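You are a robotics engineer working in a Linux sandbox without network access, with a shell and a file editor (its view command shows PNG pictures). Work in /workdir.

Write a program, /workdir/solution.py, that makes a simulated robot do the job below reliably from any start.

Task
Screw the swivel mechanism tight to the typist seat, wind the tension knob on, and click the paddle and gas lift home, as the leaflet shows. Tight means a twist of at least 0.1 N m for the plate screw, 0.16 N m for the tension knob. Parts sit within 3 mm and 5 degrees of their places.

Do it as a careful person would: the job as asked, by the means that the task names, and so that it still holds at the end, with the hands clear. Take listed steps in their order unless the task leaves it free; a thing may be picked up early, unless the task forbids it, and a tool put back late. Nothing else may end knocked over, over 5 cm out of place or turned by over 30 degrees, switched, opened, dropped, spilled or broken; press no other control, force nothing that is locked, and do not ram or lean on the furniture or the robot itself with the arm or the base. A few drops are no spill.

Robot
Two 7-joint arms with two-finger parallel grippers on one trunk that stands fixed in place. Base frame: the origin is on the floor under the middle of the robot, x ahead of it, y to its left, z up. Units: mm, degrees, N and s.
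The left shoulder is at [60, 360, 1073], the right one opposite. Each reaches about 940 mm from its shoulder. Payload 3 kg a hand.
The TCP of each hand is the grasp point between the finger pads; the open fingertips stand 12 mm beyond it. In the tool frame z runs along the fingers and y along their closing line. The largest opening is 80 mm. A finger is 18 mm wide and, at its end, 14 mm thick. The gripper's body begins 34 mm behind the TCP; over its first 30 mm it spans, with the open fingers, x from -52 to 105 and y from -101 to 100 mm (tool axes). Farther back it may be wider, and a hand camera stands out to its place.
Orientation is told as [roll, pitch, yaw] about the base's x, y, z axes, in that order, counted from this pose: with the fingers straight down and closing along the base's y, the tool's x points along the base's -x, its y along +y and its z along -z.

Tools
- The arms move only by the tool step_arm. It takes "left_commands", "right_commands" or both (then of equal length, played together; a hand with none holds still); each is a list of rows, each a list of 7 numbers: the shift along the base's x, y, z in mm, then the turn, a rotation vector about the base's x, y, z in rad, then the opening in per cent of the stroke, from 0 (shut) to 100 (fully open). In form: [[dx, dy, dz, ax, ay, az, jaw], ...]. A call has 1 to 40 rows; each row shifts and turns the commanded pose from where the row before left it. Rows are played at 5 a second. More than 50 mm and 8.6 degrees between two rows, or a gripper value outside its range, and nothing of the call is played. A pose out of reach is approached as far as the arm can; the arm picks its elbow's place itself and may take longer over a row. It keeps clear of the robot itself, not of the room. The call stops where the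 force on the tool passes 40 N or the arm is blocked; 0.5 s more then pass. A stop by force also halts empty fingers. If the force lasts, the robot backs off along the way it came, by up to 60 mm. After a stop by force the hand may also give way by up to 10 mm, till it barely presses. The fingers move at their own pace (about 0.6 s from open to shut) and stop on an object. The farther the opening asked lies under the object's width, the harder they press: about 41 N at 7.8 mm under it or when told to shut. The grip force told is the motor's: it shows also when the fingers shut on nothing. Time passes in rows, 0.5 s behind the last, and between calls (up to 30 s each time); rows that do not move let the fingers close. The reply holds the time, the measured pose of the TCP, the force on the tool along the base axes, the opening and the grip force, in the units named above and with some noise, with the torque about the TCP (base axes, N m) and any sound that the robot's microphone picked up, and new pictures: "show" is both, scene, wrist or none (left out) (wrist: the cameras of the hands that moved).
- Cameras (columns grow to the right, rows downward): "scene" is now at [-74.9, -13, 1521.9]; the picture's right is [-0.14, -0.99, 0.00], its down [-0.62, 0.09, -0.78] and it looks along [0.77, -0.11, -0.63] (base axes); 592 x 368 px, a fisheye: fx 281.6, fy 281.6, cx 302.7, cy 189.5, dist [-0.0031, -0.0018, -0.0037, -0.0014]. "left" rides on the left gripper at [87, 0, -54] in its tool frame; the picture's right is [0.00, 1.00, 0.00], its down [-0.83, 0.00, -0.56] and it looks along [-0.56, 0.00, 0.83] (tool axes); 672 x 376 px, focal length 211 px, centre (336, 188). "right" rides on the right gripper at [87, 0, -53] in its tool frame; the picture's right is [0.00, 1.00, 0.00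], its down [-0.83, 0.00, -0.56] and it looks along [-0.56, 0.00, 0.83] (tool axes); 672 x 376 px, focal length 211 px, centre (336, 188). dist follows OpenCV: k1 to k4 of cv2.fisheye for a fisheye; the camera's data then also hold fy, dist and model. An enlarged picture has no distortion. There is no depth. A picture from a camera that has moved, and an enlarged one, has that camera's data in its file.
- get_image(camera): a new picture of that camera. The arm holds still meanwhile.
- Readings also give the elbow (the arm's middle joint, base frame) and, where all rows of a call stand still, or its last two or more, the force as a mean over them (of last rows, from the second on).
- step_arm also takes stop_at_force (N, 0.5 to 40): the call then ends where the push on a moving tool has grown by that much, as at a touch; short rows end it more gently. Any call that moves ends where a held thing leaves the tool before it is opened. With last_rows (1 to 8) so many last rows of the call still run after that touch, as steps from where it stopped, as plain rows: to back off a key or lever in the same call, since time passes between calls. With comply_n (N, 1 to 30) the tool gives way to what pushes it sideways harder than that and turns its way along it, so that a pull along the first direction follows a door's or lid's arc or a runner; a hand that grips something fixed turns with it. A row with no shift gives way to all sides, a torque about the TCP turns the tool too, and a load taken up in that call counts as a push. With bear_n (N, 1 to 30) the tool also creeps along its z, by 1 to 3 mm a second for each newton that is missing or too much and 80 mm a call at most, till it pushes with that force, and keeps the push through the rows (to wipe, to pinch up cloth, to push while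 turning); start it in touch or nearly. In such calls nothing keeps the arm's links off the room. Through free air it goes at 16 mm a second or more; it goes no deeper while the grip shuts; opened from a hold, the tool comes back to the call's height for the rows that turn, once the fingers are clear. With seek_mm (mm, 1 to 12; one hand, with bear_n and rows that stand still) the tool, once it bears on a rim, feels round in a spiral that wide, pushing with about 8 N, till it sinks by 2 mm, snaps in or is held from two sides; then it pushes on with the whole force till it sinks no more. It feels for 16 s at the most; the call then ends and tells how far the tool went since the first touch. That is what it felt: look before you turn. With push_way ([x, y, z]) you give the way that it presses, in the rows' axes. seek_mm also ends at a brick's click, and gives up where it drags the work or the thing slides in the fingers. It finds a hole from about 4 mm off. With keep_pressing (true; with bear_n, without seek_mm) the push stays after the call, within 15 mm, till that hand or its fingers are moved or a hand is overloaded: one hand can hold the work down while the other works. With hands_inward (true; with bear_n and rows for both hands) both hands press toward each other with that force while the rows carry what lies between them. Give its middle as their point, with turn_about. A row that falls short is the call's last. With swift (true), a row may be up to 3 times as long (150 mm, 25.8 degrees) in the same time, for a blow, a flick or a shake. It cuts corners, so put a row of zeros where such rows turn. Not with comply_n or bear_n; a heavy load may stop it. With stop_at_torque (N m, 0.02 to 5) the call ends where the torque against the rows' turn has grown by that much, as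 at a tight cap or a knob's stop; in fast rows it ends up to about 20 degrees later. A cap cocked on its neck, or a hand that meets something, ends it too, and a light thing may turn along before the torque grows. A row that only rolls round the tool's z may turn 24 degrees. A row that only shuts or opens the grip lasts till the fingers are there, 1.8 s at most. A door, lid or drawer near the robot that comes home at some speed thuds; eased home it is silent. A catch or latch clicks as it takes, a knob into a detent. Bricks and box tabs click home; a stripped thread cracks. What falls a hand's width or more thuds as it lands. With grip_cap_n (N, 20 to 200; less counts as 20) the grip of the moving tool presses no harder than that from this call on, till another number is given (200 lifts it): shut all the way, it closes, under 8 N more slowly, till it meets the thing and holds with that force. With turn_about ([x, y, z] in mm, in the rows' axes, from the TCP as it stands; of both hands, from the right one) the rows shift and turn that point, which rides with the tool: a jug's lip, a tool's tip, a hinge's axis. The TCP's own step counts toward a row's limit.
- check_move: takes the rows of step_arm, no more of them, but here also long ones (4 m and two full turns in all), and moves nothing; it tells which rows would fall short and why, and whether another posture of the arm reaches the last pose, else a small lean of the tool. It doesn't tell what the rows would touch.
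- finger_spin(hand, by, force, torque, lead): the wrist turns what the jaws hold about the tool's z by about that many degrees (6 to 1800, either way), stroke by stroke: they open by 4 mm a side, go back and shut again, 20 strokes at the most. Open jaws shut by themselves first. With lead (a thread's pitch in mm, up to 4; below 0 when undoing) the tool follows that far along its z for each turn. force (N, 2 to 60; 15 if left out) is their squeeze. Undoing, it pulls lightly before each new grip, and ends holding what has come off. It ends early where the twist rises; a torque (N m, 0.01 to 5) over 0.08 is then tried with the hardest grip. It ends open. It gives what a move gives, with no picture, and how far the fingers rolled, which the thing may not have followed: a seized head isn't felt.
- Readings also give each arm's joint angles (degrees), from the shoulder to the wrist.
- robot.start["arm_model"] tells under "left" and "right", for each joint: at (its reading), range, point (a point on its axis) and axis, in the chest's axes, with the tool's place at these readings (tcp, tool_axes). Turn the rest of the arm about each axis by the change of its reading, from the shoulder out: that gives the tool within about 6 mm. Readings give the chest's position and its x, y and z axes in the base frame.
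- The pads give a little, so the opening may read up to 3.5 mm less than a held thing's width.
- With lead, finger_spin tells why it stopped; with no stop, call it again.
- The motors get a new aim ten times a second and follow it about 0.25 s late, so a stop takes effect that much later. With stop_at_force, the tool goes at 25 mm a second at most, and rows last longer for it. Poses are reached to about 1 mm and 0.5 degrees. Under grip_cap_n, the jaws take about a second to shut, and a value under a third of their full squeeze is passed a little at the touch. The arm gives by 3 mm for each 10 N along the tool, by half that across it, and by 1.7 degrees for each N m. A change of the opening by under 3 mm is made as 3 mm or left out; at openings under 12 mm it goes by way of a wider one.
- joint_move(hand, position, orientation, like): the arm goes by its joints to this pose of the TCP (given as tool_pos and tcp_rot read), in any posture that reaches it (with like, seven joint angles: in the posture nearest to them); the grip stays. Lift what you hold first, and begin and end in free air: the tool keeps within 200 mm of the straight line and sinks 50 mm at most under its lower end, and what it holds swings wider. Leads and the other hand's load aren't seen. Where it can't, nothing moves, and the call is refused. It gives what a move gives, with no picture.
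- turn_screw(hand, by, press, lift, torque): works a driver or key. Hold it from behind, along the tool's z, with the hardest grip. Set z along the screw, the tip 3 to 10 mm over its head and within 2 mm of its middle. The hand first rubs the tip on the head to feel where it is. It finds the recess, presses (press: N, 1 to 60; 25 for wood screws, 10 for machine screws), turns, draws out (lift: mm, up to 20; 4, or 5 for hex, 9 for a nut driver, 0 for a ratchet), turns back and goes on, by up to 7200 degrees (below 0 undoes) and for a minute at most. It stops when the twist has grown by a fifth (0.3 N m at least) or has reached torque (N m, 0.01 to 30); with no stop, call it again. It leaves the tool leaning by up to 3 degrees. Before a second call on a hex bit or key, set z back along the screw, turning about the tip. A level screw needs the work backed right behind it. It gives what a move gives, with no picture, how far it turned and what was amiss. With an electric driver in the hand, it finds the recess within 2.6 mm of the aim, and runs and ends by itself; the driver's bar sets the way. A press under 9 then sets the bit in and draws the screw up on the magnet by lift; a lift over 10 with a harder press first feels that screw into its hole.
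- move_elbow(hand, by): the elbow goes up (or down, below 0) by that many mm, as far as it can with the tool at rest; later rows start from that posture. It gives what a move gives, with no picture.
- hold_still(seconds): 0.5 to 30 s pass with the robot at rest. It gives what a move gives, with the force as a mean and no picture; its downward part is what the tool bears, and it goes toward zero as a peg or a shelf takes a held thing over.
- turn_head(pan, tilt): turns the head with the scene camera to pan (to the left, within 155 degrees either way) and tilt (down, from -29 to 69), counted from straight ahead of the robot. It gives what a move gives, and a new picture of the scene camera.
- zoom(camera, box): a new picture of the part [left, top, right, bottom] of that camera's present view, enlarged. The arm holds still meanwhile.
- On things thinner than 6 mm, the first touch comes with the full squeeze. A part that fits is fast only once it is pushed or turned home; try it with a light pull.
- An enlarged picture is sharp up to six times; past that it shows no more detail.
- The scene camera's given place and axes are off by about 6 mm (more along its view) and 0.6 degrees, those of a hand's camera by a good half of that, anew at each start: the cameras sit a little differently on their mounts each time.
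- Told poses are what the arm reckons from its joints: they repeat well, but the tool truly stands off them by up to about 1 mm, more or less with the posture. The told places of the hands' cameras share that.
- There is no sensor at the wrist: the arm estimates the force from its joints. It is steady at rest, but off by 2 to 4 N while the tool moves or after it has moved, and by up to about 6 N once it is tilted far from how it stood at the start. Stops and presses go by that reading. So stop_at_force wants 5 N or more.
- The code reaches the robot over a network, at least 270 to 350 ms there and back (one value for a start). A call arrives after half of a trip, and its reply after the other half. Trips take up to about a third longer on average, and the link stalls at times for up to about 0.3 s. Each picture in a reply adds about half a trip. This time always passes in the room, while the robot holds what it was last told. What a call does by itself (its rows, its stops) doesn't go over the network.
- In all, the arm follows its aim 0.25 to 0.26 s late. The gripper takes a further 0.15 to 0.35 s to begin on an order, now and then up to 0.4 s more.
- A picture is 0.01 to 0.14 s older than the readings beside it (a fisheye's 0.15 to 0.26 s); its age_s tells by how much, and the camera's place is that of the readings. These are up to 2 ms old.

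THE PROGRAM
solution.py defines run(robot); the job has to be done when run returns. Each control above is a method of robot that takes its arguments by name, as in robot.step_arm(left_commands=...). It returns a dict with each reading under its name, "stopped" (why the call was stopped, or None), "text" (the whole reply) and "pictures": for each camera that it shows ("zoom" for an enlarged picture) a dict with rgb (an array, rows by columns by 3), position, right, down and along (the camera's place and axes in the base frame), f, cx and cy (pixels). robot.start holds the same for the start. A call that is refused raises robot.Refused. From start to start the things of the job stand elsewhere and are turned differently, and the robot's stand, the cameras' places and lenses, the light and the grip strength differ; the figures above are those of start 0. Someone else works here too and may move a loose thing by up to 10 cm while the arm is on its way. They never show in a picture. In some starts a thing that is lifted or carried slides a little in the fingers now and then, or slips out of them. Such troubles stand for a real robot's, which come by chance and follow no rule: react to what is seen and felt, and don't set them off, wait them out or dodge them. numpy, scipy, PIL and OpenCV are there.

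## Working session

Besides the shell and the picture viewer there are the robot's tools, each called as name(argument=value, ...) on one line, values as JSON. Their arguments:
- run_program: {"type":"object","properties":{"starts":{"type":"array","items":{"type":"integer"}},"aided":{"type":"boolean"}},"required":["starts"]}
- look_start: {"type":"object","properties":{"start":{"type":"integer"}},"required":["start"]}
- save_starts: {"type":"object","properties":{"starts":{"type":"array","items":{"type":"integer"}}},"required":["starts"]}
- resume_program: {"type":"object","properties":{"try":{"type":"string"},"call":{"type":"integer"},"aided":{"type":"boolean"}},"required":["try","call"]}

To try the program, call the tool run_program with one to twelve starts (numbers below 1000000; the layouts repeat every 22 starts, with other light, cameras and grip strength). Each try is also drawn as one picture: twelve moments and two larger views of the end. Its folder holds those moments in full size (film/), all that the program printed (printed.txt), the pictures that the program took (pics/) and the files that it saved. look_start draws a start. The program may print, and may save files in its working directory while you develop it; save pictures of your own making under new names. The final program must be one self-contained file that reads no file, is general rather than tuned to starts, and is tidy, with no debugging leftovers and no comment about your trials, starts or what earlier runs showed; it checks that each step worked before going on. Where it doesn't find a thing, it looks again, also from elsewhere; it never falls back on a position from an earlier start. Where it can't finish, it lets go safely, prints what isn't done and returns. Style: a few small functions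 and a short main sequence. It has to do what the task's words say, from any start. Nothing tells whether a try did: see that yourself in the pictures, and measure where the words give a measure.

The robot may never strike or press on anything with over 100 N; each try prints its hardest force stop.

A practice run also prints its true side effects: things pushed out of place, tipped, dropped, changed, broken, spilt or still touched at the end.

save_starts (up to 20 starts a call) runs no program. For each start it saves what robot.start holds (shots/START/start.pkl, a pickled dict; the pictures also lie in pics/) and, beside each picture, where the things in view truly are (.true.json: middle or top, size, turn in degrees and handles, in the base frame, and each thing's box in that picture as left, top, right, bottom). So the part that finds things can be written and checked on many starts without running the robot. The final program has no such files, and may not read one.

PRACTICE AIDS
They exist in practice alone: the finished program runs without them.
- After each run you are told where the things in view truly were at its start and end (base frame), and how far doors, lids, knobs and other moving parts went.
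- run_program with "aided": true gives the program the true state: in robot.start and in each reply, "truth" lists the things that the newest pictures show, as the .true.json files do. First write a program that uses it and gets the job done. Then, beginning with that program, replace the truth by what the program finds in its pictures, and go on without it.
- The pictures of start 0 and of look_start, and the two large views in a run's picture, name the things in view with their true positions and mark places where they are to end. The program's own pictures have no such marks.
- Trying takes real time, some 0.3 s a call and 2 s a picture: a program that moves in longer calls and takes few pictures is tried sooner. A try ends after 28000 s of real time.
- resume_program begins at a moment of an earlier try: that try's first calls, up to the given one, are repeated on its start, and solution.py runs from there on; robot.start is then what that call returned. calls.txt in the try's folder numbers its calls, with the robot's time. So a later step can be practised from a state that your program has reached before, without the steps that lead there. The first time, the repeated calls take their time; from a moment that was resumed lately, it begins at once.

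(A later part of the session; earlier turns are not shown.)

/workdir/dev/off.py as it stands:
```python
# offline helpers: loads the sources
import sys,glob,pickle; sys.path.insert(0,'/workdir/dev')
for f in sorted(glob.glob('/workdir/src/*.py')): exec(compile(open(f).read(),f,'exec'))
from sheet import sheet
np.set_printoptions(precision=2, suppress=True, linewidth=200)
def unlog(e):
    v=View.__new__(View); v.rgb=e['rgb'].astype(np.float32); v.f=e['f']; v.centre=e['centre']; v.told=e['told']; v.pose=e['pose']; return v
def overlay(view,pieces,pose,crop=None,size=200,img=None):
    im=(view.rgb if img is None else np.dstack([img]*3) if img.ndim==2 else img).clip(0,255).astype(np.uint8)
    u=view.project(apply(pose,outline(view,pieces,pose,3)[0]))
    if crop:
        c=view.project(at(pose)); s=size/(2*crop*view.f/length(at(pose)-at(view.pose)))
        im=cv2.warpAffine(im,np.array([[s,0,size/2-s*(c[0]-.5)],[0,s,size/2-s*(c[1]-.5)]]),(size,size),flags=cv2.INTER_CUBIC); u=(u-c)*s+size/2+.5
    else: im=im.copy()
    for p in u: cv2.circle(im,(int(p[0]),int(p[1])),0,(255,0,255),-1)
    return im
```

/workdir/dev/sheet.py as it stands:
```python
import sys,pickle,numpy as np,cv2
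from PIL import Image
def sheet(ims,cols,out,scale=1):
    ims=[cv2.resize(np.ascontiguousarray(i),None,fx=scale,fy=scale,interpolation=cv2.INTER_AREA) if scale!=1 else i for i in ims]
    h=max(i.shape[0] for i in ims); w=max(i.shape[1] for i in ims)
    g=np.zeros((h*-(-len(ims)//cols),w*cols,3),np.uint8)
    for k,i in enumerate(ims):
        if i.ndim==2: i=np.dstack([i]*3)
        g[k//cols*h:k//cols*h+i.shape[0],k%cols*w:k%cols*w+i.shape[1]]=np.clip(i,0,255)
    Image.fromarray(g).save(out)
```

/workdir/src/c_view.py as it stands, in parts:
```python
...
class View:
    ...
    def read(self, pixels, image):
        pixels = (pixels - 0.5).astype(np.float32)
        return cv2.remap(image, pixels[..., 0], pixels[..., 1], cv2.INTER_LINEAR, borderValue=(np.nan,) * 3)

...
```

run_program(starts=[5], aided=true)

```text
start 5: the program ran to its end; ended at 300 s after 113 calls; force stops 0; side effects: none; picture: runs/023_start5/film.png
truly, at the start (base frame, mm): typist seat middle [731.0, 9.0, 767.0], turned -90.0 degrees; swivel mechanism middle [675.0, 309.0, 770.0], turned 88.0 degrees; plate screw middle [533.0, -99.0, 744.0], turned -14.0 degrees; plate screw middle [550.0, -60.0, 744.0], turned 91.0 degrees; plate screw middle [648.0, -421.0, 744.0], turned -150.0 degrees; plate screw middle [726.0, -280.0, 744.0], turned 167.0 degrees; tension knob middle [801.0, 301.0, 754.0], turned -42.0 degrees; lever paddle middle [885.0, 331.0, 750.0], turned -180.0 degrees; short gas lift middle [547.0, -404.0, 765.0], turned 89.0 degrees; electric cross screwdriver middle [805.0, -263.0, 899.0], turned -90.0 degrees; way bar (green end pushed in: it drives in; red: o middle [800.0, -263.0, 848.0], slid to 5.0 (shut -5.0, open 5.0); cross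 screwdriver middle [805.0, -348.0, 841.0], turned -90.0 degrees; electric cross screwdriver shaft middle [806.0, -263.0, 795.0], turned to -0.0 degrees (shut 0.0, open 360.0)
truly, at the end (base frame, mm): typist seat middle [731.0, 9.0, 767.0], turned -90.0 degrees; swivel mechanism middle [675.0, 309.0, 770.0], turned 88.0 degrees; plate screw middle [533.0, -99.0, 744.0], turned -14.0 degrees; plate screw middle [550.0, -60.0, 744.0], turned 91.0 degrees; plate screw middle [648.0, -421.0, 744.0], turned -150.0 degrees; plate screw middle [726.0, -280.0, 744.0], turned 167.0 degrees; tension knob middle [801.0, 301.0, 754.0], turned -42.0 degrees; lever paddle middle [885.0, 331.0, 750.0], turned -180.0 degrees; short gas lift middle [547.0, -404.0, 765.0], turned 89.0 degrees; way bar (green end pushed in: it drives in; red: o middle [800.0, -263.0, 848.0], slid to 5.0 (shut -5.0, open 5.0); electric cross screwdriver shaft middle [806.0, -263.0, 795.0], turned to -0.0 degrees (shut 0.0, open 360.0); electric cross screwdriver middle [805.0, -263.0, 899.0], turned -90.0 degrees; cross screwdriver middle [805.0, -348.0, 841.0], turned -90.0 degrees
truly, parts that move: way bar (green end pushed in: it drives in; red: o slides from -5 (shut) to 5 (open) mm: 5 at the start, 5 to 5 on the way, 5 at the end; electric cross screwdriver shaft turns from 0 (shut) to 360 (open) degrees: -0 at the start, -0 to -0 on the way, -0 at the end
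22.0, -107.0), (0.21, 537.0, -86.0)]
 inspect 77 screw False [540.  -97.1 745.4] [([533.0, -99.0, 744.0], -14.0, 78)]
  matches 79 screw [ 731. -363.] [(0.81, 656.0, -423.0), (0.57, 646.0, -420.0), (0.41, 650.0, -364.0)]
  matches 81 screw [ 656. -423.] [(0.67, 656.0, -422.0), (0.42, 646.0, -421.0), (0.36, 640.0, -411.0)]
 inspect 81 screw True [ 655.4 -422.5  745.4] y-19.9 [([648.0, -421.0, 744.0], -150.0, 78)]
  matches 83 screw [ 646. -420.] [(0.38, 639.0, -433.0), (0.33, 641.0, -411.0), (0.3, 645.0, -403.0)]
  matches 85 screw [ 646. -420.] [(0.35, 654.0, -430.0), (0.34, 637.0, -424.0), (0.34, 647.0, -430.0)]
 inspect 85 screw False [ 645.7 -420.4  745.4] [([648.0, -421.0, 744.0], -150.0, 78)]
  matches 87 screw [ 731. -182.] [(0.41, 712.0, -218.0), (0.37, 714.0, -240.0)]
  matches 89 screw [ 731. -182.] [(0.34, 812.0, -156.0), (0.33, 672.0, -161.0), (0.33, 676.0, -161.0)]
  matches 91 screw [640. -92.] [(0.45, 616.0, -16.0), (0.41, 605.0, -2.0), (0.4, 617.0, -10.0)]
  matches 93 screw [ 640. -453.] [(0.55, 561.0, -423.0), (0.46, 641.0, -423.0), (0.45, 571.0, -422.0)]
  matches 95 screw [ 561. -423.] [(0.53, 579.0, -405.0), (0.45, 565.0, -426.0), (0.42, 575.0, -416.0)]
  matches 97 screw [ 561. -423.] [(0.4, 561.0, -427.0), (0.33, 549.0, -427.0), (0.31, 579.0, -410.0)]
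 inspect 97 screw False [ 561.  -422.6  745.4] [([648.0, -421.0, 744.0], -150.0, 78)]
  matches 99 screw [ 821. -272.] [(0.48, 847.0, -226.0), (0.48, 825.0, -207.0), (0.4, 860.0, -323.0)]
  matches 101 screw [ 550. -453.] [(0.53, 564.0, -424.0), (0.52, 576.0, -401.0), (0.52, 577.0, -393.0)]
  matches 103 screw [ 564. -424.] [(0.51, 574.0, -408.0), (0.47, 562.0, -427.0), (0.44, 571.0, -415.0)]
  matches 105 screw [ 564. -424.] [(0.4, 553.0, -443.0), (0.27, 562.0, -435.0), (0.26, 565.0, -428.0)]
 inspect 105 screw False [ 564.  -424.2  745.4] [([648.0, -421.0, 744.0], -150.0, 78)]
  matches 107 screw [ 576. -401.] [(0.42, 576.0, -414.0), (0.41, 576.0, -397.0), (0.4, 570.0, -387.0)]
  matches 109 screw [ 576. -401.] [(0.42, 578.0, -414.0), (0.41, 581.0, -403.0), (0.37, 583.0, -391.0)]
 inspect 109 screw False [ 575.6 -400.6  745.4] [([648.0, -421.0, 744.0], -150.0, 78)]
  matches 111 screw [550. -92.] [(0.85, 546.0, -63.0), (0.47, 556.0, -58.0), (0.37, 631.0, -167.0)]
  matches 113 screw [546. -63.] [(0.84, 546.0, -64.0), (0.46, 556.0, -56.0), (0.29, 552.0, -71.0)]
 inspect 113 screw True [545.9 -63.4 745.4] y-139.7 [([550.0, -60.0, 744.0], 91.0, 78)]
CHECKPOINT survey call 113 clock 299.2
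```

```bash
cd /workdir && head -36 runs/023_start5/printed.txt | cut -c1-200; cat >> dev/off.py <<'E'
def load(run,n):
    e=pickle.load(open(glob.glob(f'/workdir/runs/{run}/v/{n:04d}.pkl')[0],'rb')); v=unlog(e); v.e=e; v.n=n; return v
def views(run):
    return [load(run,int(f[-8:-4])) for f in sorted(glob.glob(f'/workdir/runs/{run}/v/*.pkl'))]
def label(im,t):
    im=np.ascontiguousarray(np.clip(im,0,255).astype(np.uint8)); cv2.putText(im,str(t),(4,26),0,.9,(255,0,255),2); return im
def bright(im,g=.65): return 255*(np.clip(im,0,255)/255.)**g
E
cat > dev/see.py <<'E'
exec(open('/workdir/dev/off.py').read())
run,cols,scale=sys.argv[1],int(sys.argv[2]),float(sys.argv[3])
V=[load(run,int(n)) for n in sys.argv[4:]] or views(run)
sheet([label(bright(v.rgb,.8),v.n) for v in V],cols,'/workdir/my/a.png',scale)
E
python3 dev/see.py 023_start5 6 .42
```

```text
overview [739.5  17.  795. ] y-91.5 [ 816.2 -252.7  740. ]
   #18 step_arm > stopped in row 19 (left hand): the force on the tool changed by as much as was asked; the commanded pose now lies on the row's line, as far along as the tool got
calibrate left [3.2 3.8 2.2] [0.47, 0.06, -0.34] [728.9  11.2 794.1] y-89.8 [([731.0, 9.0, 767.0], -90.0, 0)]
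  matches 21 mechanism [686. 327.] [(0.82, 672.0, 287.0), (0.41, 796.0, 515.0), (0.33, 752.0, 361.0)]
  matches 23 mechanism [672. 287.] [(0.81, 672.0, 285.0), (0.24, 696.0, 239.0), (0.21, 716.0, 297.0)]
 inspect 23 mechanism True [671.6 284.4 739.1] y88.5 [([675.0, 309.0, 770.0], 88.0, 0)]
  matches 25 knob [866. 327.] [(0.9, 797.0, 300.0), (0.72, 861.0, 331.0)]
  matches 27 knob [797. 300.] [(0.91, 799.0, 301.0)]
 inspect 27 knob True [798.6 300.9 739.1] y11.9 [([801.0, 301.0, 754.0], -42.0, 0)]
  matches 29 paddle [866. 327.] [(0.94, 914.0, 331.0), (0.59, 720.0, 504.0), (0.53, 792.0, 498.0)]
  matches 31 paddle [914. 331.] [(0.95, 913.0, 330.0), (0.53, 908.0, 353.0), (0.51, 908.0, 308.0)]
 inspect 31 paddle True [912.8 331.1 739.1] y90.4 [([885.0, 331.0, 750.0], -180.0, 0)]
   #46 step_arm > stopped in row 14 (right hand): the force on the tool changed by as much as was asked; the commanded pose now lies on the row's line, as far along as the tool got
calibrate right [-0.1 -0.7 -1.6] [-0.1, 0.29, -0.2] [732.6  10.8 795.2] y-90.0 [([731.0, 9.0, 767.0], -90.0, 0)]
driver [ 805.5 -262.3  740.2] [([805.0, -263.0, 899.0], -90.0, 0), ([806.0, -263.0, 795.0], None, None)]
  matches 51 gas lift [ 635. -362.] [(0.66, 527.0, -398.0), (0.6, 523.0, -426.0), (0.58, 567.0, -406.0)]
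  matches 53 gas lift [ 527. -398.] [(0.71, 531.0, -400.0), (0.58, 571.0, -410.0), (0.54, 527.0, -426.0)]
 inspect 53 gas lift True [ 531.1 -400.6  765.2] y170.0 [([547.0, -404.0, 765.0], 89.0, 91)]
  matches 55 screw [ 640. -272.] [(0.53, 721.0, -278.0), (0.44, 649.0, -294.0)]
  matches 57 screw [ 721. -278.] [(0.88, 734.0, -280.0), (0.49, 722.0, -280.0), (0.29, 739.0, -288.0)]
 inspect 57 screw True [ 732.8 -280.   745.4] y-12.4 [([726.0, -280.0, 744.0], 167.0, 77)]
  matches 59 screw [ 550. -272.] [(0.35, 614.0, -293.0), (0.35, 609.0, -293.0), (0.34, 631.0, -295.0)]
  matches 61 screw [ 640. -363.] [(0.44, 619.0, -399.0), (0.42, 572.0, -417.0), (0.42, 606.0, -422.0)]
  matches 63 screw [ 640. -182.] []
  matches 65 screw [ 640. -182.] [(0.44, 599.0, -150.0), (0.4, 588.0, -128.0), (0.37, 609.0, -156.0)]
  matches 67 screw [ 731. -272.] [(0.48, 712.0, -245.0), (0.41, 716.0, -235.0), (0.38, 787.0, -187.0)]
  matches 69 screw [ 550. -363.] [(0.5, 577.0, -416.0), (0.49, 578.0, -402.0), (0.49, 578.0, -413.0)]
  matches 71 screw [ 550. -182.] [(0.84, 529.0, -101.0), (0.56, 540.0, -97.0), (0.38, 524.0, -113.0)]
  matches 73 screw [ 529. -101.] [(0.86, 529.0, -102.0), (0.5, 540.0, -97.0), (0.35, 523.0, -111.0)]
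 inspect 73 screw True [ 529.3 -101.8  745.4] y-142.6 [([533.0, -99.0, 744.0], -14.0, 78)]
  matches 75 screw [540. -97.] [(0.35, 523.0, -111.0), (0.23, 538.0, -87.0)]
  matches 77 screw [540. -97.] [(0.31, 522.0, -92.0), (0.29, 522.0, -107.0), (0.21, 537.0, -86.0)]
 inspect 77 screw False [540.  -97.1 745.4] [([533.0, -99.0, 744.0], -14.0, 78)]
  matches 79 screw [ 731. -363.] [(0.81, 656.0, -423.0), (0.57, 646.0, -420.0), (0.41, 650.0, -364.0)]
  matches 81 screw [ 656. -423.] [(0.67, 656.0, -422.0), (0.42, 646.0, -421.0), (0.36, 640.0, -411.0)]
 inspect 81 screw True [ 655.4 -422.5  745.4] y-19.9 [([648.0, -421.0, 744.0], -150.0, 78)]
```

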